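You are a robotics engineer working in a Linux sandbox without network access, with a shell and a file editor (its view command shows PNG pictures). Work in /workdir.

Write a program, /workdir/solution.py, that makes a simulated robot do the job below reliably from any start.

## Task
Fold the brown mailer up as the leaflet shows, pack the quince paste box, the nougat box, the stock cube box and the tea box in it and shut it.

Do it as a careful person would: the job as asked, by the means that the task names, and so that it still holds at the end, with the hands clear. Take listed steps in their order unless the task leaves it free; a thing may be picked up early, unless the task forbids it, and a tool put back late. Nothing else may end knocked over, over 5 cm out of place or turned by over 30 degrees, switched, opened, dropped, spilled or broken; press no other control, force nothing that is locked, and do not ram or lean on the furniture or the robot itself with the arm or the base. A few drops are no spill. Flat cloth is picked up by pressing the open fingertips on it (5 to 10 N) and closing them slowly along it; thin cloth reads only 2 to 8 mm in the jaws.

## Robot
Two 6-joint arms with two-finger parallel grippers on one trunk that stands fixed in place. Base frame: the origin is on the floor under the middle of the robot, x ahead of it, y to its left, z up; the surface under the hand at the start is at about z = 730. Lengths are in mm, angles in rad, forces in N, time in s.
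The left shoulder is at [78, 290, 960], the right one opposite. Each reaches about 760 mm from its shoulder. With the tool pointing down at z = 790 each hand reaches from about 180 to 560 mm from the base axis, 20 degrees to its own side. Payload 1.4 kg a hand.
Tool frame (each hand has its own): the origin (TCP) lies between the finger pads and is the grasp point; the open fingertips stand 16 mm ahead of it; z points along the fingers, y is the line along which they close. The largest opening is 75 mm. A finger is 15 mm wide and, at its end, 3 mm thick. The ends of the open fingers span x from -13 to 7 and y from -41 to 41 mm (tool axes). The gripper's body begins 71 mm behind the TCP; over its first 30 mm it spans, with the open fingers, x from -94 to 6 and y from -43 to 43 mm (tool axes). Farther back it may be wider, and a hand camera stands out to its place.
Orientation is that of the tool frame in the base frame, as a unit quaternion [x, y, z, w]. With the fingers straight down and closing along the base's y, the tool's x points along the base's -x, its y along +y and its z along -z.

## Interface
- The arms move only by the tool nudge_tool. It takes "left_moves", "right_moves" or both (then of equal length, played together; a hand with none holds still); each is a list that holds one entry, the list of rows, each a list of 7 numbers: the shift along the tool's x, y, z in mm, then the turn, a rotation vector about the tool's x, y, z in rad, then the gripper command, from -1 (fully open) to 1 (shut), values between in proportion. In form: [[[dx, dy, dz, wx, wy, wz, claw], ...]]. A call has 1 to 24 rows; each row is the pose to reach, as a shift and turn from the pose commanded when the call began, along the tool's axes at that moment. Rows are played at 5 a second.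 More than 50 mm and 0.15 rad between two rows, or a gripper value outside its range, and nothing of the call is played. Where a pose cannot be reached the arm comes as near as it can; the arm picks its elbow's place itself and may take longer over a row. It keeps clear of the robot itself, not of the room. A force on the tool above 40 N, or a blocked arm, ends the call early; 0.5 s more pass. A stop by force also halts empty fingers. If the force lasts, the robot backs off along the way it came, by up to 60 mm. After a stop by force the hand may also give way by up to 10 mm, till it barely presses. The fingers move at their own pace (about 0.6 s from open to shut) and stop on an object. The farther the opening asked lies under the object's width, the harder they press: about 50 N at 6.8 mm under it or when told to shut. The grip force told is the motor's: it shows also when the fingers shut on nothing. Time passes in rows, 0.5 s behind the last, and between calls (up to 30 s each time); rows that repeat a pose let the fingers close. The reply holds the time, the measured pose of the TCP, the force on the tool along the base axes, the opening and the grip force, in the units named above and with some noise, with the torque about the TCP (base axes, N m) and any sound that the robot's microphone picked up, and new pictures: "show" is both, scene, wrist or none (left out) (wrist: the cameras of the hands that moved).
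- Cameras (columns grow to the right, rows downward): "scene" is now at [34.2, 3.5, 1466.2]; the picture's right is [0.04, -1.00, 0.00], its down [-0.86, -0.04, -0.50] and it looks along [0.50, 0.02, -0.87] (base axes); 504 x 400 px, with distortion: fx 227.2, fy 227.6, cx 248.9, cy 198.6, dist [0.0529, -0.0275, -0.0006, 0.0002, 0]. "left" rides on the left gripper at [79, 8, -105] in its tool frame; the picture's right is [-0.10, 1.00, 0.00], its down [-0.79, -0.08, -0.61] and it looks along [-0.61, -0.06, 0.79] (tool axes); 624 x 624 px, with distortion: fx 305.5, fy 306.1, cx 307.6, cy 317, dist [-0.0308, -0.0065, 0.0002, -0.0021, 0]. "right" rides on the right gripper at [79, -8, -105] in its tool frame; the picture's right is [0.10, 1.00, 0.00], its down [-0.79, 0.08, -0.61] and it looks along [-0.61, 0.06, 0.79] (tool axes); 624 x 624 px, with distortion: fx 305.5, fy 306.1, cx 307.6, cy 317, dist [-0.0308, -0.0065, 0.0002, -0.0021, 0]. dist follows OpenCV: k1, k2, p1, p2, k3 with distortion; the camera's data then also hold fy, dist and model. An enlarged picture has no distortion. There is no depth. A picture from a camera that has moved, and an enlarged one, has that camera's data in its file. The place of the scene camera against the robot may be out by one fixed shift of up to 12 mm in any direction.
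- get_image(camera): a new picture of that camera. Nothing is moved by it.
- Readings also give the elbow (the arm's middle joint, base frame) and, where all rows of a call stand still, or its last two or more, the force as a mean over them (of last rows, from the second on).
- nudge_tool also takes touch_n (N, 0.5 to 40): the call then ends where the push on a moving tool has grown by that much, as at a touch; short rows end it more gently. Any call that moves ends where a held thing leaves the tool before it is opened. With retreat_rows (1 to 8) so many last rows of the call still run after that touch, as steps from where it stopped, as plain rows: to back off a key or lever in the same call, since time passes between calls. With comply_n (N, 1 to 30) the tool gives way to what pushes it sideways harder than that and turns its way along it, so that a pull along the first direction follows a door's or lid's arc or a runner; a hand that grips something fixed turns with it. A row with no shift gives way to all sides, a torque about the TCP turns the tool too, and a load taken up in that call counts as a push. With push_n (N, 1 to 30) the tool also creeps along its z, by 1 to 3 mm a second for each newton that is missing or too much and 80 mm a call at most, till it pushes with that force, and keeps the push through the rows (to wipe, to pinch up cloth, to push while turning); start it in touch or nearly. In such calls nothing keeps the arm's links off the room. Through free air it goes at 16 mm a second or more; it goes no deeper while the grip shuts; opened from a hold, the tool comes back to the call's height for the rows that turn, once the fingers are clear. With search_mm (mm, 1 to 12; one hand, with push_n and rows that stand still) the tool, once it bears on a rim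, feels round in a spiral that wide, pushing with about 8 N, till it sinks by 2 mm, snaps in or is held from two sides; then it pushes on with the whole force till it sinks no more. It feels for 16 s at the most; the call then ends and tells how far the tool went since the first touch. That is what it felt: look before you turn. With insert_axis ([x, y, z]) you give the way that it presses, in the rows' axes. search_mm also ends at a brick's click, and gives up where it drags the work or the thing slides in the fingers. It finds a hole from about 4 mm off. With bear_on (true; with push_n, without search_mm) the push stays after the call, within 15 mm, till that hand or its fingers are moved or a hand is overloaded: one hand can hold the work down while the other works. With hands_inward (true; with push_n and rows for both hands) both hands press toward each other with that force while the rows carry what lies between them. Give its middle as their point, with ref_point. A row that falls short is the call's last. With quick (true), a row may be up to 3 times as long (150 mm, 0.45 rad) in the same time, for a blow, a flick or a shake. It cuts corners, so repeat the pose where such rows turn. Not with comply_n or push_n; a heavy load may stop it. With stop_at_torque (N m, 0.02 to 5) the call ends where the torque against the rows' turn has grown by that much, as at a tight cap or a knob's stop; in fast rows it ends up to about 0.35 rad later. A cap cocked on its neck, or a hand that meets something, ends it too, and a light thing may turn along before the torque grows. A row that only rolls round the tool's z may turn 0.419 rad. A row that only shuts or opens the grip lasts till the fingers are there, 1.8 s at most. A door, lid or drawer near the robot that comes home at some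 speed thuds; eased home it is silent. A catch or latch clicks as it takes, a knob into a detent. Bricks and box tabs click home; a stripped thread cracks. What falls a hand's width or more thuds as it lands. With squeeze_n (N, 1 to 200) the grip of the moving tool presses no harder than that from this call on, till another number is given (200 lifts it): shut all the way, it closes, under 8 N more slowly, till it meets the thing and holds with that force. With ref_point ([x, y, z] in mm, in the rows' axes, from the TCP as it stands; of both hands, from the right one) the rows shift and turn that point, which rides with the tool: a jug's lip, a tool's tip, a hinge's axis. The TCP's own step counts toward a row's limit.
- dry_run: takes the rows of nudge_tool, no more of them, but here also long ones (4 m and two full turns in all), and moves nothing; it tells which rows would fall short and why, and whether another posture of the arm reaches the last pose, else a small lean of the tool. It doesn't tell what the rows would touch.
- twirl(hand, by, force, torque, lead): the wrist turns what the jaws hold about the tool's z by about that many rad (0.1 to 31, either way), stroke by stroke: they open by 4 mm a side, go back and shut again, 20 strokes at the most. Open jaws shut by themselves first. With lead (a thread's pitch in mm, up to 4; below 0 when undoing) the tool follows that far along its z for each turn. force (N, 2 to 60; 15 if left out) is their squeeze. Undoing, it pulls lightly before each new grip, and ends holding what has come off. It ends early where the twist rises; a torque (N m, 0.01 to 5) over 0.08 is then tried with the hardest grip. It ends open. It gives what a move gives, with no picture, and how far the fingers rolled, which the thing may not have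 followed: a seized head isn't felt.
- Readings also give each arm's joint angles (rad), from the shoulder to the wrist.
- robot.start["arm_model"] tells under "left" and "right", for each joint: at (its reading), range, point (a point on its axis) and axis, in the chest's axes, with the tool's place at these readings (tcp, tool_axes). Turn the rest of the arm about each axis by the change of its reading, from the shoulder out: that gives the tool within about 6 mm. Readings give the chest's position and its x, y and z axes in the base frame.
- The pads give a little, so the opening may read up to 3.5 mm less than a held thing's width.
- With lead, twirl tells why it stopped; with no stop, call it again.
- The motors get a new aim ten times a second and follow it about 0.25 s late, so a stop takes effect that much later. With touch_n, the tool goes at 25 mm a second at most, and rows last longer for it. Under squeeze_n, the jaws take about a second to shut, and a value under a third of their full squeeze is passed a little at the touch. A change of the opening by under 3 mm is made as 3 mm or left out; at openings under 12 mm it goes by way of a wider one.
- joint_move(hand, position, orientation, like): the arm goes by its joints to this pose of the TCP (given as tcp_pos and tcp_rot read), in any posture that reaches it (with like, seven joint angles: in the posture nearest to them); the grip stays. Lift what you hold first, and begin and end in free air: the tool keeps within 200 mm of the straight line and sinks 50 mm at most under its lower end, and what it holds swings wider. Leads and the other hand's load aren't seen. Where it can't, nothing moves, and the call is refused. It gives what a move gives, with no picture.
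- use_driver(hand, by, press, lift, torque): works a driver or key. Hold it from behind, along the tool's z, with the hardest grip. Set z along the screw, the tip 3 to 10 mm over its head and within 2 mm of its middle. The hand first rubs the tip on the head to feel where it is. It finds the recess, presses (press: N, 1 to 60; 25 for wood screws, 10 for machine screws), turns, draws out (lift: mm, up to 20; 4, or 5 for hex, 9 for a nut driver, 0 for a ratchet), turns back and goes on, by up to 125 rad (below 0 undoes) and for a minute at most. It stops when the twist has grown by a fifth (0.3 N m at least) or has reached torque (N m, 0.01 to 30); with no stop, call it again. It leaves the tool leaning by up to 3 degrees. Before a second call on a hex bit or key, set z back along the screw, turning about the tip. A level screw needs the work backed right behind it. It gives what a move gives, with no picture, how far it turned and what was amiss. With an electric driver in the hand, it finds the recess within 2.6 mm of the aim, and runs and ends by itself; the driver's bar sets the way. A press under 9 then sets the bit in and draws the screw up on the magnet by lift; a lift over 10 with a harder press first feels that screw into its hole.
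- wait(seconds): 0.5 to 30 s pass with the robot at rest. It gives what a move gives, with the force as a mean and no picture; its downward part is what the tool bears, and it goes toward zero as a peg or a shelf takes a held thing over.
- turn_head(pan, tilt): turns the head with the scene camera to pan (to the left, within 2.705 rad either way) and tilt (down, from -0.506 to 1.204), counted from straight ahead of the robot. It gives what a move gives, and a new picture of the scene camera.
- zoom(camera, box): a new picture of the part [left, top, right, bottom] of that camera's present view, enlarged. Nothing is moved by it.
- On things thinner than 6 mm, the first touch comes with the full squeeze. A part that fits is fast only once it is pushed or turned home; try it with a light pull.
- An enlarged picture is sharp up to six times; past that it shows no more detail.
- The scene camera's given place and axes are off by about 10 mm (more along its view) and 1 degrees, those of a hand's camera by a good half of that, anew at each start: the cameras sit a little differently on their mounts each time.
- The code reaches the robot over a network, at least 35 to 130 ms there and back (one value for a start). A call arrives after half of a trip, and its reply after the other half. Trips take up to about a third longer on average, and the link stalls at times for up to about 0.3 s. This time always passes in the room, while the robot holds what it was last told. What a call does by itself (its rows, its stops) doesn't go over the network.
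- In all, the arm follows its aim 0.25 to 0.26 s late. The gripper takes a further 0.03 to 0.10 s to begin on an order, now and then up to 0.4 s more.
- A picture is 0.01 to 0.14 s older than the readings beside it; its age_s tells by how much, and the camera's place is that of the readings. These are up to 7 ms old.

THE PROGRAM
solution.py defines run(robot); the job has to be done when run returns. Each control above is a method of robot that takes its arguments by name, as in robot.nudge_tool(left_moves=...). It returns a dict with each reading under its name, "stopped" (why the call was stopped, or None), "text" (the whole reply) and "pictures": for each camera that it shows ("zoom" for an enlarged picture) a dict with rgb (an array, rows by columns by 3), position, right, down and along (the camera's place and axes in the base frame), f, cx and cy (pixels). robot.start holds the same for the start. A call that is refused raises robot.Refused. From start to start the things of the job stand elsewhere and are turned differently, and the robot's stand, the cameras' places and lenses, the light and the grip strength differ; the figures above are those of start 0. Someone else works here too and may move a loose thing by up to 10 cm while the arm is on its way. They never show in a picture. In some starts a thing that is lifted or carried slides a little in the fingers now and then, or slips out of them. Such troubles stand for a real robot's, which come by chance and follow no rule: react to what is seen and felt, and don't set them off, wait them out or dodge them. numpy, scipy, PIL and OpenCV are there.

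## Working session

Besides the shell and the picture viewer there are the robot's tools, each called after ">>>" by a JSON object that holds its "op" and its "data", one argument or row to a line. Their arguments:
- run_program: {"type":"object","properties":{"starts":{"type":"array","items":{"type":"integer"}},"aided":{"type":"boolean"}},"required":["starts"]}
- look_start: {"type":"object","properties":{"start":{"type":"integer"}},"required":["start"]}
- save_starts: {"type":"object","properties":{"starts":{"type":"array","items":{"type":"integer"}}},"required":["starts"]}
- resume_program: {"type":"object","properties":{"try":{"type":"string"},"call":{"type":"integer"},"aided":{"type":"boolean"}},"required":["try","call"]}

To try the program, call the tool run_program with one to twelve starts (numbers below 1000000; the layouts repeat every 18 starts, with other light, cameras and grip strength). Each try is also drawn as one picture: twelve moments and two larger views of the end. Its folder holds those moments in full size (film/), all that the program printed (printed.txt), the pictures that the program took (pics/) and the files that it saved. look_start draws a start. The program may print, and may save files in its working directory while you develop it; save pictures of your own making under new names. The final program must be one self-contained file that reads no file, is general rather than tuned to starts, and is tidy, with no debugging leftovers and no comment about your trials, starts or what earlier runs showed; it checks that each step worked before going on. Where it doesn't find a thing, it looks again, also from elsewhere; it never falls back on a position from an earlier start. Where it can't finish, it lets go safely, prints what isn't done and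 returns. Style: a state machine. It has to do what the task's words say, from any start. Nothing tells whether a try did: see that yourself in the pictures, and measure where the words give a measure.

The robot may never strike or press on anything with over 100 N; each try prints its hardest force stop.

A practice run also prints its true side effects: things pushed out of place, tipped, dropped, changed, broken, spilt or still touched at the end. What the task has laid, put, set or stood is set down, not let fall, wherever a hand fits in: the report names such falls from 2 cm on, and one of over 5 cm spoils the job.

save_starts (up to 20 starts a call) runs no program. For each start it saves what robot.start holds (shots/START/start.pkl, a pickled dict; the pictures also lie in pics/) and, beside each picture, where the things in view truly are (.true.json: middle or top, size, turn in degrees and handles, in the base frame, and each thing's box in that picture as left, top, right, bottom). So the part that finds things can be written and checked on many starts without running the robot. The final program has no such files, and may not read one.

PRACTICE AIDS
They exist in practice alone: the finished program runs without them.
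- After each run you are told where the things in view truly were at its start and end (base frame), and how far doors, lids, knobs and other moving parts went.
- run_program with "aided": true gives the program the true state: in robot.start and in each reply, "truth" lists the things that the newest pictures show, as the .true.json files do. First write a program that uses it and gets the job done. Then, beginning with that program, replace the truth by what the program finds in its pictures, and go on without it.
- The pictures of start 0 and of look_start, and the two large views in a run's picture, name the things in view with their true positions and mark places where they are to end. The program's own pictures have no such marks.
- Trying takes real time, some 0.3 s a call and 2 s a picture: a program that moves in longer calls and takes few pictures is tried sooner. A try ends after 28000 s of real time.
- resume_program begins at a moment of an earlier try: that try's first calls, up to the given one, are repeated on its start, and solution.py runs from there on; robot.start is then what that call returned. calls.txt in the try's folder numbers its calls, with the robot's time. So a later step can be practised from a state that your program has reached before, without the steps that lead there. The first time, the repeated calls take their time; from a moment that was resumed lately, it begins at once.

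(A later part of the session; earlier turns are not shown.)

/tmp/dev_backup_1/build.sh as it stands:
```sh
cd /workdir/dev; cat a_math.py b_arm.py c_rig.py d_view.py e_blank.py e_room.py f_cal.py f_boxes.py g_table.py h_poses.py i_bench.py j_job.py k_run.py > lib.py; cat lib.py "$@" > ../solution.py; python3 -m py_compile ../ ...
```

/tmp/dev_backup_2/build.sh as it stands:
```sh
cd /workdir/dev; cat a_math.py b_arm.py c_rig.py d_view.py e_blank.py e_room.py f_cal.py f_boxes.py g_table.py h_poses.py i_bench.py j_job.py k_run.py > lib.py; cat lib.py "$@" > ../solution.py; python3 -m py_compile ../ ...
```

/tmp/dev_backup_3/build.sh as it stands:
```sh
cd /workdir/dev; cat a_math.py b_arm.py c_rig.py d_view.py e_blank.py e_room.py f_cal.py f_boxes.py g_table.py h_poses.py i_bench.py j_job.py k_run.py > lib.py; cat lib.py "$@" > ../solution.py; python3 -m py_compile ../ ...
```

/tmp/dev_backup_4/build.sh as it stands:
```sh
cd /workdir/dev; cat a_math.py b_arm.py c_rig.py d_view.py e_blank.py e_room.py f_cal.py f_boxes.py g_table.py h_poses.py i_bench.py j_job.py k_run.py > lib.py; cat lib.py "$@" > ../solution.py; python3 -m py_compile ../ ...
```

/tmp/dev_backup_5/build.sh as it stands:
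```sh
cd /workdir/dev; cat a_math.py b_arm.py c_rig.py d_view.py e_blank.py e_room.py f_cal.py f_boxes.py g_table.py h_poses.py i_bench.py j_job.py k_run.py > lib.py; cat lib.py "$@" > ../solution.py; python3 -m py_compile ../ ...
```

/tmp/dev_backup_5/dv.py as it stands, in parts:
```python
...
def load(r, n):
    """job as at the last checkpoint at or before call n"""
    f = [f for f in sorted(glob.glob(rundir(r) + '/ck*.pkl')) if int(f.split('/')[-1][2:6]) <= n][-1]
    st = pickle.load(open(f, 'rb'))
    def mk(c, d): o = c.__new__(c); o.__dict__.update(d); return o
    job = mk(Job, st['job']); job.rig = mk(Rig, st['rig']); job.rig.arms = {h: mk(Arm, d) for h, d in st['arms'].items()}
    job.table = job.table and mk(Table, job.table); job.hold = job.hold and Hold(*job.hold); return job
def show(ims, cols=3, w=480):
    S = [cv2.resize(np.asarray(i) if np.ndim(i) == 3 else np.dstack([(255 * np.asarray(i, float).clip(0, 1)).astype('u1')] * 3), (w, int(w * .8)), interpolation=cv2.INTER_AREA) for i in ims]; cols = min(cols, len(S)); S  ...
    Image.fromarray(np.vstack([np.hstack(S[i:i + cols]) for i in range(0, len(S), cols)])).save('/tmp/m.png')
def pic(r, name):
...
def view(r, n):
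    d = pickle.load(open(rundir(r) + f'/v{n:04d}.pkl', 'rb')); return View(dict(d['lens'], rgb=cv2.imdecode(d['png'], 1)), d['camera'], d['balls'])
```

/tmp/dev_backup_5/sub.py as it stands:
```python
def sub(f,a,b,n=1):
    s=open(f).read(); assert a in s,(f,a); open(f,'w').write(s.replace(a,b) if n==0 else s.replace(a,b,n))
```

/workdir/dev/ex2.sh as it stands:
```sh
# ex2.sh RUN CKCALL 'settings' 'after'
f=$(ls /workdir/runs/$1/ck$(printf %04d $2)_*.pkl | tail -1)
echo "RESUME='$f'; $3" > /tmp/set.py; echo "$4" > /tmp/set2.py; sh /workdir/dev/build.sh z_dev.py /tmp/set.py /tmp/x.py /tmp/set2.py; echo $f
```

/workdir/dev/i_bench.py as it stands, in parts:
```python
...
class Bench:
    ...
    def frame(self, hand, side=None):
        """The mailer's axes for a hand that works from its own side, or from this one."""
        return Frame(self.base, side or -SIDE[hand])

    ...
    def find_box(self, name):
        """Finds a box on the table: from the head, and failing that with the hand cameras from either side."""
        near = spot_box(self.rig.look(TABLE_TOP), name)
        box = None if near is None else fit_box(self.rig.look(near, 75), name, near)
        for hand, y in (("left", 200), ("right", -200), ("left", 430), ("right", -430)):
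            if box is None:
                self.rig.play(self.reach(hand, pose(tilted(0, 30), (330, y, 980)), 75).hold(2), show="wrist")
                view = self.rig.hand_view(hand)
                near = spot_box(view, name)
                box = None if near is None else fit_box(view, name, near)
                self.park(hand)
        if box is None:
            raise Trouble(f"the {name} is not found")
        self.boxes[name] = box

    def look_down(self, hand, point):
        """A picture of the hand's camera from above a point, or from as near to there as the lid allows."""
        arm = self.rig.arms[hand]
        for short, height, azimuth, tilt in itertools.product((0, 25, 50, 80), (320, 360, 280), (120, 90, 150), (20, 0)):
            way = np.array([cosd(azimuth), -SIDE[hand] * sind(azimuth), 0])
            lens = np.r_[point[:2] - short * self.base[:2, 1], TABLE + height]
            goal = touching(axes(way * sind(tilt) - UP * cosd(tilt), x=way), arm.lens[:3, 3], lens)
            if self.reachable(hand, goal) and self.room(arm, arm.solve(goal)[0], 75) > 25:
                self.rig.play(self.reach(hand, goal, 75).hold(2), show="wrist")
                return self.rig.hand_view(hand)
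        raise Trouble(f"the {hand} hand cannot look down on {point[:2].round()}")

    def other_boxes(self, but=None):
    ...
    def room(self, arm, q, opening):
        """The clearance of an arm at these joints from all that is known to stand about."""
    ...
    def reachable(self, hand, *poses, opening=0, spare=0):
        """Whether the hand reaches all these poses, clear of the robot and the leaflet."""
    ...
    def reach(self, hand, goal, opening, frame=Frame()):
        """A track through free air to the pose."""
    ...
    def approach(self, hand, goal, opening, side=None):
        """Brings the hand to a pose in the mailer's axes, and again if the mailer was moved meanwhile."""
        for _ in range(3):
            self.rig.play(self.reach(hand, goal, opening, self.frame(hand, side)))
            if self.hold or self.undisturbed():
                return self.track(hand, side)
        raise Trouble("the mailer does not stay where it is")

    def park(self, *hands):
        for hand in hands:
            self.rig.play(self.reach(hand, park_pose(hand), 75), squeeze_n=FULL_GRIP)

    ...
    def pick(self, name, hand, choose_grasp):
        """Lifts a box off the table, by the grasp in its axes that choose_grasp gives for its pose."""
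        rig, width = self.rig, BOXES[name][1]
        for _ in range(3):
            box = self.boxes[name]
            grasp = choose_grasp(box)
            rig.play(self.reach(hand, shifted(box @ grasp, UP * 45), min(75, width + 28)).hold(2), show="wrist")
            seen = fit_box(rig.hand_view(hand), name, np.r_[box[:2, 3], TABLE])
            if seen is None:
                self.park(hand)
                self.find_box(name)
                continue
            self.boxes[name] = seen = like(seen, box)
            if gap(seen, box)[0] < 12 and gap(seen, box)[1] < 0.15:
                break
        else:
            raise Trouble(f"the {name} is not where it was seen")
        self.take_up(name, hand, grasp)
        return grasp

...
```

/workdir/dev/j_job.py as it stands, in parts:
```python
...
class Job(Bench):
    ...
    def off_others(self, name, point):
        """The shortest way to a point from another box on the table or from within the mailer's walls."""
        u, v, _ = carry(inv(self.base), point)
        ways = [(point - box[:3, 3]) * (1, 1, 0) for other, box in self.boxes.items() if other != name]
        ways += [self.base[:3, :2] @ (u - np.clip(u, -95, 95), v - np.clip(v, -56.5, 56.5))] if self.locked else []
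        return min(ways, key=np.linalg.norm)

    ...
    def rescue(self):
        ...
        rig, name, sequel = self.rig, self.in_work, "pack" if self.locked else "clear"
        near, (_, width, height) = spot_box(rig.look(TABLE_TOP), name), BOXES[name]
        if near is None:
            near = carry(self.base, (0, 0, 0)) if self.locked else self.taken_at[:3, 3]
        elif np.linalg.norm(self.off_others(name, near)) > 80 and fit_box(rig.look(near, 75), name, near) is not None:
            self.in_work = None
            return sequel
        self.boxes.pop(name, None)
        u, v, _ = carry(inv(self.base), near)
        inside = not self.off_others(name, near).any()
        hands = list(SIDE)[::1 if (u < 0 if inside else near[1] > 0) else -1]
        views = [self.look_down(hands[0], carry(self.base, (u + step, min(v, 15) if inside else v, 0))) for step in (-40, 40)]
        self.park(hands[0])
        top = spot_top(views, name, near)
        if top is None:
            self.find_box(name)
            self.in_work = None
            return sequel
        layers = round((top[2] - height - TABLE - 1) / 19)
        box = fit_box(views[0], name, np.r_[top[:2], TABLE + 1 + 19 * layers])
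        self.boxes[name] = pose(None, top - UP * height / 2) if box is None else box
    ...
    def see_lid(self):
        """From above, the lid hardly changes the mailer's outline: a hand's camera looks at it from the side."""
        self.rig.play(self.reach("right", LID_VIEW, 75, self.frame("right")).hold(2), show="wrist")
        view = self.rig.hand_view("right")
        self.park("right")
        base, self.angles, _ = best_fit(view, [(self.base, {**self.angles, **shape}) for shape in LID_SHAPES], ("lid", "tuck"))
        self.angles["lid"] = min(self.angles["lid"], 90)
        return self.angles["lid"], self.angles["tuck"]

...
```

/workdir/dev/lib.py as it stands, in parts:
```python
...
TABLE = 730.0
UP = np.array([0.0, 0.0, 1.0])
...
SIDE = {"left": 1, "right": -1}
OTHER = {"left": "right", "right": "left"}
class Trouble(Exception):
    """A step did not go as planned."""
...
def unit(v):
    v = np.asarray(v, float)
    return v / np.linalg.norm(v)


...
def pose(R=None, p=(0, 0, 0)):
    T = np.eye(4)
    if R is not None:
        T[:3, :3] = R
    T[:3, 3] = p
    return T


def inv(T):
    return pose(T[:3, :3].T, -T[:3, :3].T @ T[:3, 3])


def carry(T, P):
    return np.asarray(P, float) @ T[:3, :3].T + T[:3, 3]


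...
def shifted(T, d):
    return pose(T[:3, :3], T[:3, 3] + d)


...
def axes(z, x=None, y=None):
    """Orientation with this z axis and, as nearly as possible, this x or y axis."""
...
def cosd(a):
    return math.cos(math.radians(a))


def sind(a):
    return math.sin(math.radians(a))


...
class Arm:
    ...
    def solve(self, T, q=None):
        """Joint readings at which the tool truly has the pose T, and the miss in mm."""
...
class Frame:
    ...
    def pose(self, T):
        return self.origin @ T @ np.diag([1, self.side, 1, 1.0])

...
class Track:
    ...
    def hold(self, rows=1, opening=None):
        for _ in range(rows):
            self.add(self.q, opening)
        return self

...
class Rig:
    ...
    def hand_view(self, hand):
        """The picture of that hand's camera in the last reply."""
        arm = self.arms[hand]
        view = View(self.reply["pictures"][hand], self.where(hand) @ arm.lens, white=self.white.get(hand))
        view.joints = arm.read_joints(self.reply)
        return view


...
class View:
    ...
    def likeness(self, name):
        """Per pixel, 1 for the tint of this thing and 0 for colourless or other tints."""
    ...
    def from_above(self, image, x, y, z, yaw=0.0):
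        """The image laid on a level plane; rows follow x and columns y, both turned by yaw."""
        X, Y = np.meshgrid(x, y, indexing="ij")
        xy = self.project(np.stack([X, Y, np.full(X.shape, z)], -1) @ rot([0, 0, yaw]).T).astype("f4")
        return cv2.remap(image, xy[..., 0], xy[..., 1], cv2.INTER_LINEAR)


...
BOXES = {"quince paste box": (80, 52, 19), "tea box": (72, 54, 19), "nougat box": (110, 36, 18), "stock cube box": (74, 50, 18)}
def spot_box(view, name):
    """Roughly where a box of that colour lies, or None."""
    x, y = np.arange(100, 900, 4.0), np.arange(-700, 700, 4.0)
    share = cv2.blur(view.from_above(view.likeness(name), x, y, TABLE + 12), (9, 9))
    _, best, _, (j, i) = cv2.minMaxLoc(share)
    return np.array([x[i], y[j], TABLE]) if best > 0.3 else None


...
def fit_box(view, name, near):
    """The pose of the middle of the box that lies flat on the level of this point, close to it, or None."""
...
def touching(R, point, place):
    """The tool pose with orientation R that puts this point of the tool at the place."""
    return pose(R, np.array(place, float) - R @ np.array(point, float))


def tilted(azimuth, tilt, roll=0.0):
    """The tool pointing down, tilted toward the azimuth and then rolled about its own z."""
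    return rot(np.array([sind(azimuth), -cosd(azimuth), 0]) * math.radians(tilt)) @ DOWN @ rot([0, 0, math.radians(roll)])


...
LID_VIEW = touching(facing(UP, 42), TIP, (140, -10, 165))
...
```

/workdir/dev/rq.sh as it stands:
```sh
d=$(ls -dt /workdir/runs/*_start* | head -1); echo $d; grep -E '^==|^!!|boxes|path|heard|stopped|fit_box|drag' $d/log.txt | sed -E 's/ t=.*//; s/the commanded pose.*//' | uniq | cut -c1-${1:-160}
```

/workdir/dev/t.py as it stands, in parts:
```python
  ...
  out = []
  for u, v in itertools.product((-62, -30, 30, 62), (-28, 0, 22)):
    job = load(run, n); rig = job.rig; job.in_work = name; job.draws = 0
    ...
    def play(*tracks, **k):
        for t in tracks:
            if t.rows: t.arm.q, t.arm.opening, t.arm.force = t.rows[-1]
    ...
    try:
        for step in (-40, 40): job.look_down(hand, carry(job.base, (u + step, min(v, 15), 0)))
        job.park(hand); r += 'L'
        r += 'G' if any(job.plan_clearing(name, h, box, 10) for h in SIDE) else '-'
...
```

>>> {"op": "resume_program", "data": {
  "try": "170_start215",
  "call": 244,
  "aided": true
}}

```text
start 215: the program ran to its end; ended at 712 s after 81 calls; force stops 0; side effects: ob quince was dropped, not set down; quince paste box was let fall 7 cm into its place; picture: runs/176_start215/film.png
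truly, at the start (base frame, mm): brown mailer middle [317.0, 74.0, 731.0], turned -79.0 degrees; quince paste box middle [451.0, 347.0, 739.0], turned -64.0 degrees; brown mailer inside top [321.0, 75.0, 733.0], turned -79.0 degrees; nougat box middle [286.0, -312.0, 739.0], turned 72.0 degrees; stock cube box middle [260.0, 424.0, 739.0], turned 1.0 degrees; tea box middle [490.0, -204.0, 739.0], turned -142.0 degrees; brown mailer left outer wall middle [294.0, 199.0, 731.0], turned to -0.0 degrees (shut 90.0, open 0.0); brown mailer left back ear middle [377.0, 207.0, 731.0], turned to 0.0 degrees (shut 90.0, open 0.0); brown mailer left wall top middle [288.0, 230.0, 731.0], turned to 0.0 degrees (shut 90.0, open 0.0); brown mailer left inner wall middle [282.0, 261.0, 731.0], turned to 0.0 degrees (shut 90.0, open 0.0); brown mailer left front ear middle [213.0, 176.0, 731.0], turned to -0.0 degrees (shut 90.0, open 0.0); brown mailer left lid wing middle [464.0, 212.0, 731.0], turned to 0.0 degrees (shut 90.0, open 0.0); brown mailer back wall middle [401.0, 90.0, 731.0], turned to -0.0 degrees (shut 90.0, open 0.0); brown mailer right front ear middle [257.0, -59.0, 731.0], turned to -0.0 degrees (shut 90.0, open 0.0); brown mailer right outer wall middle [341.0, -51.0, 731.0], turned to -0.0 degrees (shut 90.0, open 0.0); brown mailer right wall top middle [347.0, -82.0, 731.0], turned to 0.0 degrees (shut 90.0, open 0.0)
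truly, at the end (base frame, mm): brown mailer middle [421.0, 13.0, 731.0], turned -67.0 degrees; quince paste box middle [411.0, 47.0, 742.0], turned -157.0 degrees; brown mailer inside top [424.0, 15.0, 733.0], turned -67.0 degrees; nougat box middle [479.0, -432.0, 739.0], turned 0.0 degrees; stock cube box middle [346.0, 528.0, 739.0], turned 0.0 degrees; tea box middle [346.0, -433.0, 739.0], turned 180.0 degrees; brown mailer left lid wing middle [436.0, 137.0, 844.0], turned to -1.2 degrees (shut 90.0, open 0.0); brown mailer left wall top middle [383.0, 101.0, 788.0], turned to 91.7 degrees (shut 90.0, open 0.0); brown mailer left outer wall middle [381.0, 104.0, 760.0], turned to 89.5 degrees (shut 90.0, open 0.0); brown mailer left inner wall middle [384.0, 97.0, 760.0], turned to 87.6 degrees (shut 90.0, open 0.0); brown mailer left front ear middle [354.0, 88.0, 759.0], turned to 89.5 degrees (shut 90.0, open 0.0)
truly, parts that move: brown mailer left outer wall turns from 90 (shut) to 0 (open) degrees: -0 at the start, -0 to 89.5 on the way, 89.5 at the end; brown mailer left back ear turns from 90 (shut) to 0 (open) degrees: 0 at the start, 0 to 0 on the way, 0 at the end; brown mailer left wall top turns from 90 (shut) to 0 (open) degrees: 0 at the start, 0 to 92.1 on the way, 91.7 at the end; brown mailer left inner wall turns from 90 (shut) to 0 (open) degrees: 0 at the start, 0 to 87.6 on the way, 87.6 at the end; brown mailer left front ear turns from 90 (shut) to 0 (open) degrees: -0 at the start, -0 to 89.5 on the way, 89.5 at the end; brown mailer left lid wing turns from 90 (shut) to 0 (open) degrees: 0 at the start, -3.6 to 0 on the way, -1.2 at the end; brown mailer back wall turns from 90 (shut) to 0 (open) degrees: -0 at the start, -0 to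 89.5 on the way, 89.4 at the end; brown mailer right front ear turns from 90 (shut) to 0 (open) degrees: -0 at the start, -0 to 89.6 on the way, 89.5 at the end
!! 251 pack injected drop pack:2024,lay_in:2038,dropping:2520
pack: injected drop
```

```bash
cd /workdir/dev; sh rq.sh 130
```

```text
/workdir/runs/176_start215
== pack call 244
      boxes 
[247]   fit_box quince paste box (array([396.6, 433.7, 739.5]), 179.9) | true [388.0, 438.0, 739.0] -180.0 0
[248]   fit_box quince paste box (array([392.1, 433.1, 739.5]), 0.3) | true [388.0, 438.0, 739.0] -180.0 0
path drop at [-59.1 -22.2  95.3] [378.8  40.2 826.7] row 15 of 17
!! pack Trouble('injected drop') pack:2024,lay_in:2038,dropping:2520
      boxes quince=[-67 -18  11]/0/91
== recover call 252
== rescue call 259
[263]   fit_box quince paste box (array([385.5,  45.3, 740.5]), 26.5) | true [379.0, 49.0, 742.0] -153.0 0
      boxes quince=[-67 -17  11]/0/90
      boxes quince=[-66 -19  11]/0/92
== rescue call 272
[276]   fit_box quince paste box (array([389.4,  53.8, 740.5]), 27.2) | true [381.0, 57.0, 742.0] -153.0 0
      boxes quince=[-66 -20  11]/0/92
      boxes quince=[-65 -21  11]/0/92
== rescue call 285
[289]   fit_box quince paste box (array([393.4,  58.5, 740.5]), 26.6) | true [384.0, 62.0, 742.0] -154.0 0
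      boxes quince=[-65 -21  11]/0/92
      boxes quince=[-48 -10  11]/0/92
== rescue call 298
[302]   fit_box quince paste box (array([408.8,  47. , 740.5]), 25.5) | true [401.0, 50.0, 742.0] -154.0 0
== pack call 309
      boxes 
[312]   fit_box quince paste box (array([351.7, 432.5, 739.5]), 179.5) | true [343.0, 437.0, 739.0] 180.0 0
[313]   fit_box quince paste box (array([347.9, 432.1, 739.5]), -0.2) | true [343.0, 437.0, 739.0] 180.0 0
      boxes quince=[-42  -3  81]/1/89
      boxes quince=[-42  -2  11]/0/89
```

```bash
cd /workdir/dev; sed -n '/== rescue call 259/,/== pack call 309/p' /workdir/runs/176_start215/log.txt | grep -v agree | cut -c1-200 | head -70; ls /workdir/runs/176_start215/ | head -60
```

```text
== rescue call 259 t=529 cpu=2
[261]   dropping l:16 w=74.6/0 lag=[ 1 -2 -2] F=[-1 -1 -1]
[262]   dropping l:11 w=74.6/0 lag=[2 0 0] F=[-1 -2 -1]
[263]   dropping l:16 w=74.6/0 lag=[-1 -1  1] F=[0 3 0]
[263]   fit_box quince paste box (array([385.5,  45.3, 740.5]), 26.5) | true [379.0, 49.0, 742.0] -153.0 0
[264]   dropping r:13 w=32.5/0 lag=[-4 -1  1] F=[-1 -1  1]
[265]   locate [424.4  -3.2] turn 26.5 d=0.1 share=0.87 lid=1 | true [416.0, 1.0, 731.0] -64.0 0 back=90 front=90 Ltop=92 Rfe=90 Rinner=86 Router=90 Rtop=93
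      boxes quince=[-67 -17  11]/0/90
[266]   dropping r:12 w=9.1/30 lag=[-3 -2 -2] F=[-2  0  7]
[268]   dropping l:43 w=0.0/39 lag=[ 0 -1 -1] F=[ 0  0 -2] r:0 w=9.1/31 lag=[-3 -2 -2] F=[-1 -1  7]
[269]   dropping l:15 w=74.6/0 lag=[-1  0  0] F=[ 0  1 -1] r:0 w=9.1/31 lag=[-6  2 -2] F=[0 0 6]
[270]   dropping r:8 w=32.0/0 lag=[-4  0 -2] F=[ 0  1 -1]
[271]   dropping r:13 w=74.9/0 lag=[ 3 -1  0] F=[ 0  1 -1]
[272]   locate [426.5   6. ] turn 25.2 d=9.4 share=0.81 lid=-4 | true [418.0, 10.0, 731.0] -65.0 0 Lfe=90 Linner=87 Louter=90 Ltop=92 Lwing=-4
      boxes quince=[-66 -19  11]/0/92
== rescue call 272 t=570 cpu=4
[274]   dropping l:17 w=74.6/0 lag=[-1 -1 -3] F=[1 1 0]
[275]   dropping l:9 w=74.6/0 lag=[-2  0 -1] F=[-3 -2 -1]
[276]   dropping l:16 w=74.6/0 lag=[0 1 0] F=[0 2 1]
[276]   fit_box quince paste box (array([389.4,  53.8, 740.5]), 27.2) | true [381.0, 57.0, 742.0] -153.0 0
[277]   dropping r:14 w=32.2/0 lag=[ 0 -2 -4] F=[-1 -1  2]
[278]   locate [426.5   5.9] turn 25.1 d=0.1 share=0.87 lid=-4 | true [418.0, 10.0, 731.0] -65.0 0 back=89 front=90 Ltop=92 lid=-5 Rfe=90 Rinner=88 Router=90 Rtop=91 tuck=-2
      boxes quince=[-66 -20  11]/0/92
[279]   dropping r:12 w=9.4/15 lag=[ 0 -4 -3] F=[1 1 5]
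[281]   dropping l:43 w=0.0/38 lag=[ 0 -2  1] F=[ 0 -1 -1] r:0 w=9.4/16 lag=[ 0 -4 -3] F=[0 0 7]
[282]   dropping l:15 w=74.6/0 lag=[-2 -1  1] F=[ 0 -3 -2] r:0 w=9.4/15 lag=[-3 -2 -4] F=[ 0 -1  7]
[283]   dropping r:8 w=32.5/0 lag=[-2  0 -2] F=[-1  1 -2]
[284]   dropping r:14 w=74.6/0 lag=[ 1  0 -1] F=[-1 -1 -2]
[285]   locate [429.   10.6] turn 23.7 d=5.4 share=0.84 lid=-4 | true [420.0, 14.0, 731.0] -66.0 0 Lfe=90 Linner=88 Louter=90 Ltop=92
      boxes quince=[-65 -21  11]/0/92
== rescue call 285 t=610 cpu=7
[287]   dropping l:17 w=74.6/0 lag=[-2  0 -2] F=[0 1 0]
[288]   dropping l:9 w=74.6/0 lag=[0 0 1] F=[-2 -3 -1]
[289]   dropping l:15 w=74.6/0 lag=[-3 -1 -1] F=[0 3 0]
[289]   fit_box quince paste box (array([393.4,  58.5, 740.5]), 26.6) | true [384.0, 62.0, 742.0] -154.0 0
[290]   dropping r:14 w=32.2/0 lag=[ 2 -1 -1] F=[ 0 -1  2]
[291]   locate [429.   10.6] turn 23.7 d=0.1 share=0.89 lid=-4 | true [420.0, 14.0, 731.0] -66.0 0 back=89 front=90 Ltop=92 lid=-6 Rfe=90 Rinner=89 Router=90 Rtop=90 tuck=-1
      boxes quince=[-65 -21  11]/0/92
[292]   dropping r:12 w=9.4/15 lag=[ 1 -2 -2] F=[ 0 -2  8]
[294]   dropping l:43 w=0.0/42 lag=[-2  1  1] F=[-1  0 -2] r:0 w=9.4/15 lag=[ 0 -2 -2] F=[ 0 -1  8]
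[295]   dropping l:15 w=74.9/0 lag=[-2 -2 -1] F=[ 1 -4 -2] r:0 w=9.4/16 lag=[ 0 -2 -2] F=[ 0 -1  7]
[296]   dropping r:8 w=32.2/0 lag=[ 0  0 -1] F=[ 0  1 -1]
[297]   dropping r:14 w=74.6/0 lag=[0 0 0] F=[ 1  1 -1]
[298]   locate [429.3  10.1] turn 23.7 d=0.6 share=0.85 lid=-4 | true [421.0, 14.0, 731.0] -66.0 0 Lfe=90 Linner=88 Louter=90 Ltop=92
      boxes quince=[-48 -10  11]/0/92
== rescue call 298 t=652 cpu=9
[300]   dropping l:16 w=74.9/0 lag=[ 1 -1  1] F=[-1 -2 -1]
[301]   dropping l:10 w=74.9/0 lag=[ 1 -2  1] F=[-3 -2 -2]
[302]   dropping l:14 w=74.9/0 lag=[-3 -2  0] F=[ 1  0 -1]
[302]   fit_box quince paste box (array([408.8,  47. , 740.5]), 25.5) | true [401.0, 50.0, 742.0] -154.0 0
[303]   dropping l:19 w=64.0/0 lag=[-1 -2 -1] F=[0 0 2]
[304]   dropping l:13 w=51.7/26 lag=[0 0 1] F=[0 0 2]
[305]   dropping l:3 w=51.7/26 lag=[-3 -2 -4] F=[ 0  1 -3]
[306]   dropping l:19 w=51.2/24 lag=[ 1 -5 -3] F=[ 1 -2  0]
[307]   dropping l:8 w=51.2/24 lag=[ 0 -3  3] F=[ 0 -1  6]
[308]   dropping l:5 w=74.9/0 lag=[0 1 2] F=[ 0  1 -2]
[309]   dropping l:7 w=74.9/0 lag=[-1 -2 -1] F=[ 1 -1 -2]
== pack call 309 t=686 cpu=13
calls.txt
ck0244_pack.pkl
ck0252_recover.pkl
ck0259_rescue.pkl
ck0272_rescue.pkl
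ck0285_rescue.pkl
ck0298_rescue.pkl
ck0309_pack.pkl
film
film.png
k0245_pack.jpg
k0248_pack.jpg
k0252_pack.jpg
k0259_recover.jpg
k0263_rescue.jpg
k0265_rescue.jpg
k0272_rescue.jpg
k0276_rescue.jpg
k0278_rescue.jpg
k0285_rescue.jpg
k0289_rescue.jpg
k0291_rescue.jpg
k0298_rescue.jpg
k0302_rescue.jpg
k0310_pack.jpg
k0313_pack.jpg
k0317_pack.jpg
k0323_pack.jpg
k0325_end.jpg
log.txt
pics
printed.txt
solution.py
v0245.pkl
v0246.pkl
v0247.pkl
v0248.pkl
v0252.pkl
v0259.pkl
v0260.pkl
v0261.pkl
v0262.pkl
v0265.pkl
v0272.pkl
v0273.pkl
v0274.pkl
v0275.pkl
v0278.pkl
v0285.pkl
v0286.pkl
v0287.pkl
v0288.pkl
v0291.pkl
v0298.pkl
v0299.pkl
v0300.pkl
v0301.pkl
v0310.pkl
v0311.pkl
v0312.pkl
```

```bash
cd /workdir/dev; sh ex2.sh 170_start215 276 "STOP='wings'" "DROP[:]=['lay_in', lambda u,v,w,p: abs(u)<75]"
```

```text
/workdir/runs/170_start215/ck0276_pack.pkl
```

>>> {"op": "resume_program", "data": {
  "try": "170_start215",
  "call": 276,
  "aided": true
}}

```text
start 215: the program ran to its end; ended at 748 s after 120 calls; force stops 0; side effects: stock cube box was let fall 3 cm into its place; picture: runs/177_start215/film.png
truly, at the start (base frame, mm): brown mailer middle [317.0, 74.0, 731.0], turned -79.0 degrees; quince paste box middle [451.0, 347.0, 739.0], turned -64.0 degrees; brown mailer inside top [321.0, 75.0, 733.0], turned -79.0 degrees; nougat box middle [286.0, -312.0, 739.0], turned 72.0 degrees; stock cube box middle [260.0, 424.0, 739.0], turned 1.0 degrees; tea box middle [490.0, -204.0, 739.0], turned -142.0 degrees; brown mailer left outer wall middle [294.0, 199.0, 731.0], turned to -0.0 degrees (shut 90.0, open 0.0); brown mailer left back ear middle [377.0, 207.0, 731.0], turned to 0.0 degrees (shut 90.0, open 0.0); brown mailer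 left wall top middle [288.0, 230.0, 731.0], turned to 0.0 degrees (shut 90.0, open 0.0); brown mailer left inner wall middle [282.0, 261.0, 731.0], turned to 0.0 degrees (shut 90.0, open 0.0); brown mailer left front ear middle [213.0, 176.0, 731.0], turned to -0.0 degrees (shut 90.0, open 0.0); brown mailer left lid wing middle [464.0, 212.0, 731.0], turned to 0.0 degrees (shut 90.0, open 0.0); brown mailer back wall middle [401.0, 90.0, 731.0], turned to -0.0 degrees (shut 90.0, open 0.0); brown mailer right front ear middle [257.0, -59.0, 731.0], turned to -0.0 degrees (shut 90.0, open 0.0); brown mailer right outer wall middle [341.0, -51.0, 731.0], turned to -0.0 degrees (shut 90.0, open 0.0); brown mailer right wall top middle [347.0, -82.0, 731.0], turned to 0.0 degrees (shut 90.0, open 0.0)
truly, at the end (base frame, mm): brown mailer middle [416.0, 1.0, 731.0], turned -64.0 degrees; quince paste box middle [406.0, 34.0, 742.0], turned -154.0 degrees; brown mailer inside top [420.0, 3.0, 733.0], turned -64.0 degrees; nougat box middle [479.0, -432.0, 739.0], turned 0.0 degrees; stock cube box middle [339.0, 40.0, 798.0], turned -64.0 degrees; tea box middle [442.0, -23.0, 742.0], turned -154.0 degrees; brown mailer left lid wing middle [421.0, 124.0, 844.0], turned to -1.0 degrees (shut 90.0, open 0.0); brown mailer left wall top middle [374.0, 86.0, 788.0], turned to 92.1 degrees (shut 90.0, open 0.0); brown mailer left outer wall middle [372.0, 89.0, 760.0], turned to 89.5 degrees (shut 90.0, open 0.0); brown mailer left inner wall middle [376.0, 83.0, 760.0], turned to 87.1 degrees (shut 90.0, open 0.0)
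truly, parts that move: brown mailer left outer wall turns from 90 (shut) to 0 (open) degrees: -0 at the start, -0 to 89.5 on the way, 89.5 at the end; brown mailer left back ear turns from 90 (shut) to 0 (open) degrees: 0 at the start, 0 to 0 on the way, 0 at the end; brown mailer left wall top turns from 90 (shut) to 0 (open) degrees: 0 at the start, 0 to 92.1 on the way, 92.1 at the end; brown mailer left inner wall turns from 90 (shut) to 0 (open) degrees: 0 at the start, 0 to 87.1 on the way, 87.1 at the end; brown mailer left front ear turns from 90 (shut) to 0 (open) degrees: -0 at the start, -0 to -0 on the way, -0 at the end; brown mailer left lid wing turns from 90 (shut) to 0 (open) degrees: 0 at the start, -1 to 0 on the way, -1 at the end; brown mailer back wall turns from 90 (shut) to 0 (open) degrees: -0 at the start, -0 to 89.5 on the way, 89.5 at the end; brown mailer right front ear turns from 90 (shut) to 0 (open) degrees: -0 at the start, -0 to 89.5 on the way, 89.5 at the end
!! 283 pack injected drop pack:2024,lay_in:2038,dropping:2520
pack: injected drop
!! 305 rescue the stock cube box is not found rescue:2085,find_box:1286
rescue: the stock cube box is not found
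!! 326 rescue the stock cube box is not found rescue:2085,find_box:1286
rescue: the stock cube box is not found
!! 347 rescue the stock cube box is not found rescue:2085,find_box:1286
rescue: the stock cube box is not found
!! 368 rescue the stock cube box is not found rescue:2085,find_box:1286
rescue: the stock cube box is not found
!! 389 rescue the stock cube box is not found rescue:2085,find_box:1286
rescue: the stock cube box is not found
Not done: the step 'rescue' and those after it.
```

```bash
cd /workdir/dev; sh rq.sh 130
```

```text
/workdir/runs/177_start215
== pack call 276
      boxes quince=[-41  -1  11]/0/90 tea=[26  6 11]/0/90
[279]   fit_box stock cube box (array([354.3, 523.5, 739. ]), 179.7) | true [346.0, 528.0, 739.0] 0.0 0
[280]   fit_box stock cube box (array([347.4, 524.6, 739. ]), 0.3) | true [346.0, 528.0, 739.0] 0.0 0
path drop at [-73.7 -50.8 104.2] [346.6  40.5 835.6] row 17 of 21
!! pack Trouble('injected drop') pack:2024,lay_in:2038,dropping:2520
      boxes quince=[-41  -1  11]/0/90 tea=[26  6 11]/0/90 stock=[-77 -58  67]/1/180
== recover call 284
== rescue call 291
[297]   fit_box stock cube box None | true [339.0, 40.0, 798.0] -64.0 1
[298]   fit_box stock cube box None | true [339.0, 40.0, 798.0] -64.0 1
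[300]   fit_box stock cube box None | true [339.0, 40.0, 798.0] -64.0 1
!! rescue Trouble('the stock cube box is not found') rescue:2085,find_box:1286
      boxes quince=[-41  -1  11]/0/90 tea=[26  6 11]/0/90 stock=[-77 -58  67]/1/180
== recover call 306
== rescue call 312
[318]   fit_box stock cube box None | true [339.0, 40.0, 798.0] -64.0 1
[319]   fit_box stock cube box None | true [339.0, 40.0, 798.0] -64.0 1
[321]   fit_box stock cube box None | true [339.0, 40.0, 798.0] -64.0 1
!! rescue Trouble('the stock cube box is not found') rescue:2085,find_box:1286
      boxes quince=[-41  -1  11]/0/90 tea=[26  6 11]/0/90 stock=[-77 -58  67]/1/180
== recover call 327
== rescue call 333
[339]   fit_box stock cube box None | true [339.0, 40.0, 798.0] -64.0 1
[340]   fit_box stock cube box None | true [339.0, 40.0, 798.0] -64.0 1
[342]   fit_box stock cube box None | true [339.0, 40.0, 798.0] -64.0 1
!! rescue Trouble('the stock cube box is not found') rescue:2085,find_box:1286
      boxes quince=[-41  -1  11]/0/90 tea=[26  6 11]/0/90 stock=[-77 -58  67]/1/180
== recover call 348
== rescue call 354
[360]   fit_box stock cube box None | true [339.0, 40.0, 798.0] -64.0 1
[361]   fit_box stock cube box None | true [339.0, 40.0, 798.0] -64.0 1
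[363]   fit_box stock cube box None | true [339.0, 40.0, 798.0] -64.0 1
!! rescue Trouble('the stock cube box is not found') rescue:2085,find_box:1286
      boxes quince=[-41   0  11]/0/90 tea=[26  6 11]/0/90 stock=[-77 -58  67]/1/180
== recover call 369
== rescue call 375
[381]   fit_box stock cube box None | true [339.0, 40.0, 798.0] -64.0 1
[382]   fit_box stock cube box None | true [339.0, 40.0, 798.0] -64.0 1
[384]   fit_box stock cube box None | true [339.0, 40.0, 798.0] -64.0 1
!! rescue Trouble('the stock cube box is not found') rescue:2085,find_box:1286
      boxes quince=[-41   0  11]/0/90 tea=[26  6 11]/0/90 stock=[-77 -58  67]/1/180
```

```bash
cd /workdir/dev; cat dv.py; ls /workdir/runs/177_start215/v029*.pkl; cat > t2.py <<'EOF'
from dv import *
run = '177_start215'
views = [view(run, n) for n in (293, 294)]
job = load(run, 291); name = 'stock cube box'
near = spot_box(view(run, 292), name); print(near)
x, y, masks = near[0] + np.arange(-110, 110.0), near[1] + np.arange(-110, 110.0), [v.likeness(name) for v in views]
for z in TABLE + np.arange(18, 100, 6):
    plans = [v.from_above(mask, x, y, z) for v, mask in zip(views, masks)]
    a, b = (plan - cv2.GaussianBlur(plan, (0, 0), 4) for plan in plans)
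    print(z, round((a * b).sum() / (np.linalg.norm(a) * np.linalg.norm(b) + 1), 2), (plans[0] * plans[1] > 0.5).sum())
print([v.camera[:3, 3].round() for v in views])
from PIL import Image
Image.fromarray(np.concatenate([np.concatenate([v.rgb, np.repeat((m * 255).astype('u1')[..., None], 3, 2)], 0) for v, m in zip(views, masks)], 1)).resize((900, 900)).save('/tmp/m.png')
EOF
python3 t2.py
```

```text
"""offline helpers"""
from lib import *
import pickle, glob, json, os
from PIL import Image
np.set_printoptions(precision=2, suppress=True, linewidth=190)
def rundir(r): return glob.glob(f'/workdir/runs/{r}*')[0]
def load(r, n):
    """job as at the last checkpoint at or before call n"""
    f = [f for f in sorted(glob.glob(rundir(r) + '/ck*.pkl')) if int(f.split('/')[-1][2:6]) <= n][-1]
    st = pickle.load(open(f, 'rb'))
    def mk(c, d): o = c.__new__(c); o.__dict__.update(d); return o
    job = mk(Job, st['job']); job.rig = mk(Rig, st['rig']); job.rig.arms = {h: mk(Arm, d) for h, d in st['arms'].items()}
    job.table = job.table and mk(Table, job.table); job.hold = job.hold and Hold(*job.hold); return job
def show(ims, cols=3, w=480):
    S = [cv2.resize(np.asarray(i) if np.ndim(i) == 3 else np.dstack([(255 * np.asarray(i, float).clip(0, 1)).astype('u1')] * 3), (w, int(w * .8)), interpolation=cv2.INTER_AREA) for i in ims]; cols = min(cols, len(S)); S += [S[0] * 0] * (-len(S) % cols)
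    Image.fromarray(np.vstack([np.hstack(S[i:i + cols]) for i in range(0, len(S), cols)])).save('/tmp/m.png')
def pic(r, name):
    f = rundir(r) + '/pics/' + name; j = json.load(open(f + '.json')); j['rgb'] = np.array(Image.open(f + '.png').convert('RGB')); return j
def view(r, n):
    d = pickle.load(open(rundir(r) + f'/v{n:04d}.pkl', 'rb')); return View(dict(d['lens'], rgb=cv2.imdecode(d['png'], 1)), d['camera'], d['balls'])
/workdir/runs/177_start215/v0291.pkl
/workdir/runs/177_start215/v0292.pkl
/workdir/runs/177_start215/v0293.pkl
/workdir/runs/177_start215/v0294.pkl
/workdir/runs/177_start215/v0296.pkl
/workdir/runs/177_start215/v0297.pkl
/workdir/runs/177_start215/v0298.pkl
[364.  48. 730.]
748.0 0.02 3256
754.0 -0.0 3179
760.0 -0.02 3072
766.0 -0.01 2986
772.0 -0.01 2906
778.0 -0.01 2828
784.0 -0.01 2722
790.0 -0.0 2644
796.0 0.05 2537
802.0 0.17 2458
808.0 0.16 2318
814.0 0.04 2122
820.0 -0.0 1942
826.0 -0.01 1758
[array([ 345.,   82., 1051.]), array([ 381.,   13., 1090.])]
```

View /tmp/m.png

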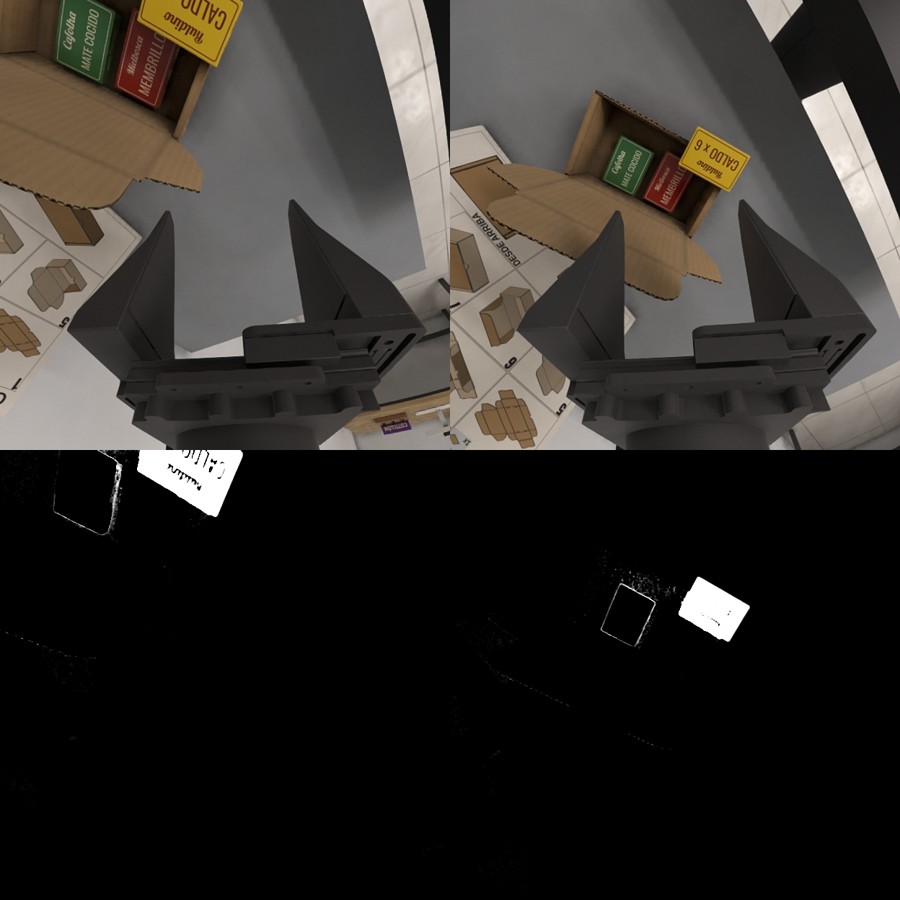

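```bash
cd /workdir/dev; cat > /tmp/e.py <<'EOF'
from sub import sub
sub('i_bench.py', '''    def look_down(self, hand, point):
        """A picture of the hand's camera from above a point, or from as near to there as the lid allows."""
        arm = self.rig.arms[hand]
        for short, height, azimuth, tilt in itertools.product((0, 25, 50, 80), (320, 360, 280), (120, 90, 150), (20, 0)):
            way = np.array([cosd(azimuth), -SIDE[hand] * sind(azimuth), 0])
            lens = np.r_[point[:2] - short * self.base[:2, 1], TABLE + height]
            goal = touching(axes(way * sind(tilt) - UP * cosd(tilt), x=way), arm.lens[:3, 3], lens)
            if self.reachable(hand, goal) and self.room(arm, arm.solve(goal)[0], 75) > 25:
''', '''    def look_down(self, hand, point, aside):
        """A picture of a point from the hand's camera, from so far to one side of straight above as the lid allows."""
        arm = self.rig.arms[hand]
        for short, height, azimuth, tilt in itertools.product((0, 25, 50, 80), (320, 360, 280), (120, 90, 150), (20, 35, 5)):
            way = np.array([cosd(azimuth), -SIDE[hand] * sind(azimuth), 0])
            lens = np.r_[point[:2] + self.base[:2, :2] @ (aside, -short), TABLE + height]
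            goal = touching(axes(way * sind(tilt) - UP * cosd(tilt), x=way), arm.lens[:3, 3], lens)
            in_view = unit(point + UP * 40 - lens) @ (goal @ arm.lens)[:3, 2] > cosd(30)
            if in_view and self.reachable(hand, goal) and self.room(arm, arm.solve(goal)[0], 75) > 25:
''')
sub('j_job.py', '''        u, v, _ = carry(inv(self.base), near)
        inside = not self.off_others(name, near).any()
        hands = list(SIDE)[::1 if (u < 0 if inside else near[1] > 0) else -1]
        views = [self.look_down(hands[0], carry(self.base, (u + step, min(v, 15) if inside else v, 0))) for step in (-40, 40)]
''', '''        on_the_left = near[1] > 0 if self.off_others(name, near).any() else carry(inv(self.base), near)[0] < 0
        hands = list(SIDE)[::1 if on_the_left else -1]
        views = [self.look_down(hands[0], near, aside) for aside in (-40, 40)]
''')
sub('t.py', "job.look_down(hand, carry(job.base, (u + step, min(v, 15), 0)))", "job.look_down(hand, carry(job.base, (u, v, 0)), step)")
sub('t.py', "itertools.product((-62, -30, 30, 62), (-28, 0, 22))", "itertools.product((-90, -40, 0, 40, 90), (-70, -28, 5, 35))")
sub('t.py', "job.park(hand); r += 'L'", "job.park(hand); r += 'L'; raise Trouble('')")
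EOF
PYTHONPATH=. python3 /tmp/e.py; sh build.sh; time python3 t.py
```

```text
quinc (-90,-70)L! (-90,-28)L! (-90,5)L! (-90,35)L! (-40,-70)L! (-40,-28)L! (-40,5)L! (-40,35)L! (0,-70)L! (0,-28)L! (0,5)L! (0,35)L! (40,-70)L! (40,-28)L! (40,5)L! (40,35)L! (90,-70)L! (90,-28)L! (90,5)L! (90,35)L!
tea b (-90,-70)L! (-90,-28)L! (-90,5)L! (-90,35)L! (-40,-70)L! (-40,-28)L! (-40,5)L! (-40,35)L! (0,-70)L! (0,-28)L! (0,5)L! (0,35)L! (40,-70)L! (40,-28)L! (40,5)L! (40,35)L! (90,-70)L! (90,-28)L! (90,5)L! (90,35)L!
stock (-90,-70)L! (-90,-28)L! (-90,5)L! (-90,35)L! (-40,-70)L! (-40,-28)L! (-40,5)L! (-40,35)L! (0,-70)L! (0,-28)L! (0,5)L! (0,35)L! (40,-70)L! (40,-28)L! (40,5)L! (40,35)L! (90,-70)L! (90,-28)L! (90,5)L! (90,35)L!
nouga (-90,-70)L! (-90,-28)L! (-90,5)L! (-90,35)L! (-40,-70)L! (-40,-28)L! (-40,5)L! (-40,35)L! (0,-70)L! (0,-28)L! (0,5)!on [429.  -2.] (0,35)!on [456. -16.] (40,-70)L! (40,-28)L! (40,5)L! (40,35)L! (90,-70)L! (90,-28)L! (90,5)L! (90,35)L!
real	0m42.510s
user	0m42.516s
sys	0m0.092s
```

```bash
cd /workdir/dev; cat > /tmp/e.py <<'EOF'
from sub import sub
sub('i_bench.py', '''    def look_down(self, hand, point, aside):
        """A picture of a point from the hand's camera, from so far to one side of straight above as the lid allows."""
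''', '''    def pose_above(self, hand, point, aside):
        """A pose in which the hand's camera looks down on a point, from a little aside and as steeply as the lid allows."""
''')
sub('i_bench.py', '''                self.rig.play(self.reach(hand, goal, 75).hold(2), show="wrist")
                return self.rig.hand_view(hand)
        raise Trouble(f"the {hand} hand cannot look down on {point[:2].round()}")
''', '''                return goal
        return None

    def look_down(self, hands, point):
        """Two pictures of a point, taken side by side above it with one of the hands' cameras."""
        for hand in hands:
            goals = [self.pose_above(hand, point, aside) for aside in (-40, 40)]
            if all(goal is not None for goal in goals):
                views = [self.look_from(hand, goal) for goal in goals]
                self.park(hand)
                return views
        raise Trouble(f"no hand can look down on {point[:2].round()}")

    def look_from(self, hand, goal, opening=75):
        """The picture that the hand's camera takes at this pose."""
        self.rig.play(self.reach(hand, goal, opening).hold(2), show="wrist")
        return self.rig.hand_view(hand)
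''')
sub('i_bench.py', '''                self.rig.play(self.reach(hand, pose(tilted(0, 30), (330, y, 980)), 75).hold(2), show="wrist")
                view = self.rig.hand_view(hand)
''', '''                view = self.look_from(hand, pose(tilted(0, 30), (330, y, 980)))
''')
sub('i_bench.py', '''            rig.play(self.reach(hand, shifted(box @ grasp, UP * 45), min(75, width + 28)).hold(2), show="wrist")
            seen = fit_box(rig.hand_view(hand), name, np.r_[box[:2, 3], TABLE])
''', '''            view = self.look_from(hand, shifted(box @ grasp, UP * 45), min(75, BOXES[name][1] + 28))
            seen = fit_box(view, name, np.r_[box[:2, 3], TABLE])
''')
sub('i_bench.py', '''        rig, width = self.rig, BOXES[name][1]
        for _ in range(3):
            box = self.boxes[name]
''', '''        for _ in range(3):
            box = self.boxes[name]
''')
sub('j_job.py', '''        views = [self.look_down(hands[0], near, aside) for aside in (-40, 40)]
        self.park(hands[0])
''', '''        views = self.look_down(hands, near)
''')
sub('j_job.py', '''                rig.play(self.reach(hand, goal, 75).hold(2), show="wrist")
                views.append(rig.hand_view(hand))
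''', '''                views.append(self.look_from(hand, goal))
''')
sub('j_job.py', '''        self.rig.play(self.reach("right", LID_VIEW, 75, self.frame("right")).hold(2), show="wrist")
        view = self.rig.hand_view("right")
''', '''        view = self.look_from("right", self.frame("right").pose(LID_VIEW))
''')
sub('t.py', '''        for step in (-40, 40): job.look_down(hand, carry(job.base, (u, v, 0)), step)
''', '''        job.look_down([hand, OTHER[hand]], carry(job.base, (u, v, 0)))
''')
EOF
PYTHONPATH=. python3 /tmp/e.py; sh build.sh; python3 t.py | tail -1;  sh ex2.sh 170_start215 276 "STOP='wings'" "DROP[:]=['lay_in', lambda u,v,w,p: abs(u)<75]"
```

```text
nouga (-90,-70)L! (-90,-28)L! (-90,5)L! (-90,35)L! (-40,-70)L! (-40,-28)L! (-40,5)L! (-40,35)L! (0,-70)L! (0,-28)L! (0,5)L! (0,35)L! (40,-70)L! (40,-28)L! (40,5)L! (40,35)L! (90,-70)L! (90,-28)L! (90,5)L! (90,35)L!
/workdir/runs/170_start215/ck0276_pack.pkl
```

>>> {"op": "resume_program", "data": {
  "try": "170_start215",
  "call": 276,
  "aided": true
}}

```text
start 215: the program ran to its end; ended at 644 s after 44 calls; force stops 0; side effects: none; picture: runs/178_start215/film.png
truly, at the start (base frame, mm): brown mailer middle [317.0, 74.0, 731.0], turned -79.0 degrees; quince paste box middle [451.0, 347.0, 739.0], turned -64.0 degrees; brown mailer inside top [321.0, 75.0, 733.0], turned -79.0 degrees; nougat box middle [286.0, -312.0, 739.0], turned 72.0 degrees; stock cube box middle [260.0, 424.0, 739.0], turned 1.0 degrees; tea box middle [490.0, -204.0, 739.0], turned -142.0 degrees; brown mailer left outer wall middle [294.0, 199.0, 731.0], turned to -0.0 degrees (shut 90.0, open 0.0); brown mailer left back ear middle [377.0, 207.0, 731.0], turned to 0.0 degrees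 (shut 90.0, open 0.0); brown mailer left wall top middle [288.0, 230.0, 731.0], turned to 0.0 degrees (shut 90.0, open 0.0); brown mailer left inner wall middle [282.0, 261.0, 731.0], turned to 0.0 degrees (shut 90.0, open 0.0); brown mailer left front ear middle [213.0, 176.0, 731.0], turned to -0.0 degrees (shut 90.0, open 0.0); brown mailer left lid wing middle [464.0, 212.0, 731.0], turned to 0.0 degrees (shut 90.0, open 0.0); brown mailer back wall middle [401.0, 90.0, 731.0], turned to -0.0 degrees (shut 90.0, open 0.0); brown mailer right front ear middle [257.0, -59.0, 731.0], turned to -0.0 degrees (shut 90.0, open 0.0); brown mailer right outer wall middle [341.0, -51.0, 731.0], turned to -0.0 degrees (shut 90.0, open 0.0); brown mailer right wall top middle [347.0, -82.0, 731.0], turned to 0.0 degrees (shut 90.0, open 0.0)
truly, at the end (base frame, mm): brown mailer middle [419.0, 2.0, 731.0], turned -63.0 degrees; quince paste box middle [408.0, 35.0, 742.0], turned -154.0 degrees; brown mailer inside top [422.0, 4.0, 733.0], turned -63.0 degrees; nougat box middle [479.0, -432.0, 739.0], turned 0.0 degrees; stock cube box middle [447.0, 8.0, 761.0], turned -63.0 degrees; tea box middle [445.0, -21.0, 742.0], turned -153.0 degrees; brown mailer left lid wing middle [422.0, 125.0, 844.0], turned to -1.0 degrees (shut 90.0, open 0.0); brown mailer left wall top middle [376.0, 87.0, 788.0], turned to 92.1 degrees (shut 90.0, open 0.0); brown mailer left outer wall middle [374.0, 90.0, 760.0], turned to 89.5 degrees (shut 90.0, open 0.0); brown mailer left inner wall middle [377.0, 83.0, 760.0], turned to 87.2 degrees (shut 90.0, open 0.0)
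truly, parts that move: brown mailer left outer wall turns from 90 (shut) to 0 (open) degrees: -0 at the start, -0 to 89.5 on the way, 89.5 at the end; brown mailer left back ear turns from 90 (shut) to 0 (open) degrees: 0 at the start, 0 to 0 on the way, 0 at the end; brown mailer left wall top turns from 90 (shut) to 0 (open) degrees: 0 at the start, 0 to 92.1 on the way, 92.1 at the end; brown mailer left inner wall turns from 90 (shut) to 0 (open) degrees: 0 at the start, 0 to 87.2 on the way, 87.2 at the end; brown mailer left front ear turns from 90 (shut) to 0 (open) degrees: -0 at the start, -0 to 89.5 on the way, 89.5 at the end; brown mailer left lid wing turns from 90 (shut) to 0 (open) degrees: 0 at the start, -1 to 0 on the way, -1 at the end; brown mailer back wall turns from 90 (shut) to 0 (open) degrees: -0 at the start, -0 to 89.5 on the way, 89.5 at the end; brown mailer right front ear turns from 90 (shut) to 0 (open) degrees: -0 at the start, -0 to 89.5 on the way, 89.5 at the end
!! 283 pack injected drop pack:2036,lay_in:2050,dropping:2529
pack: injected drop
```

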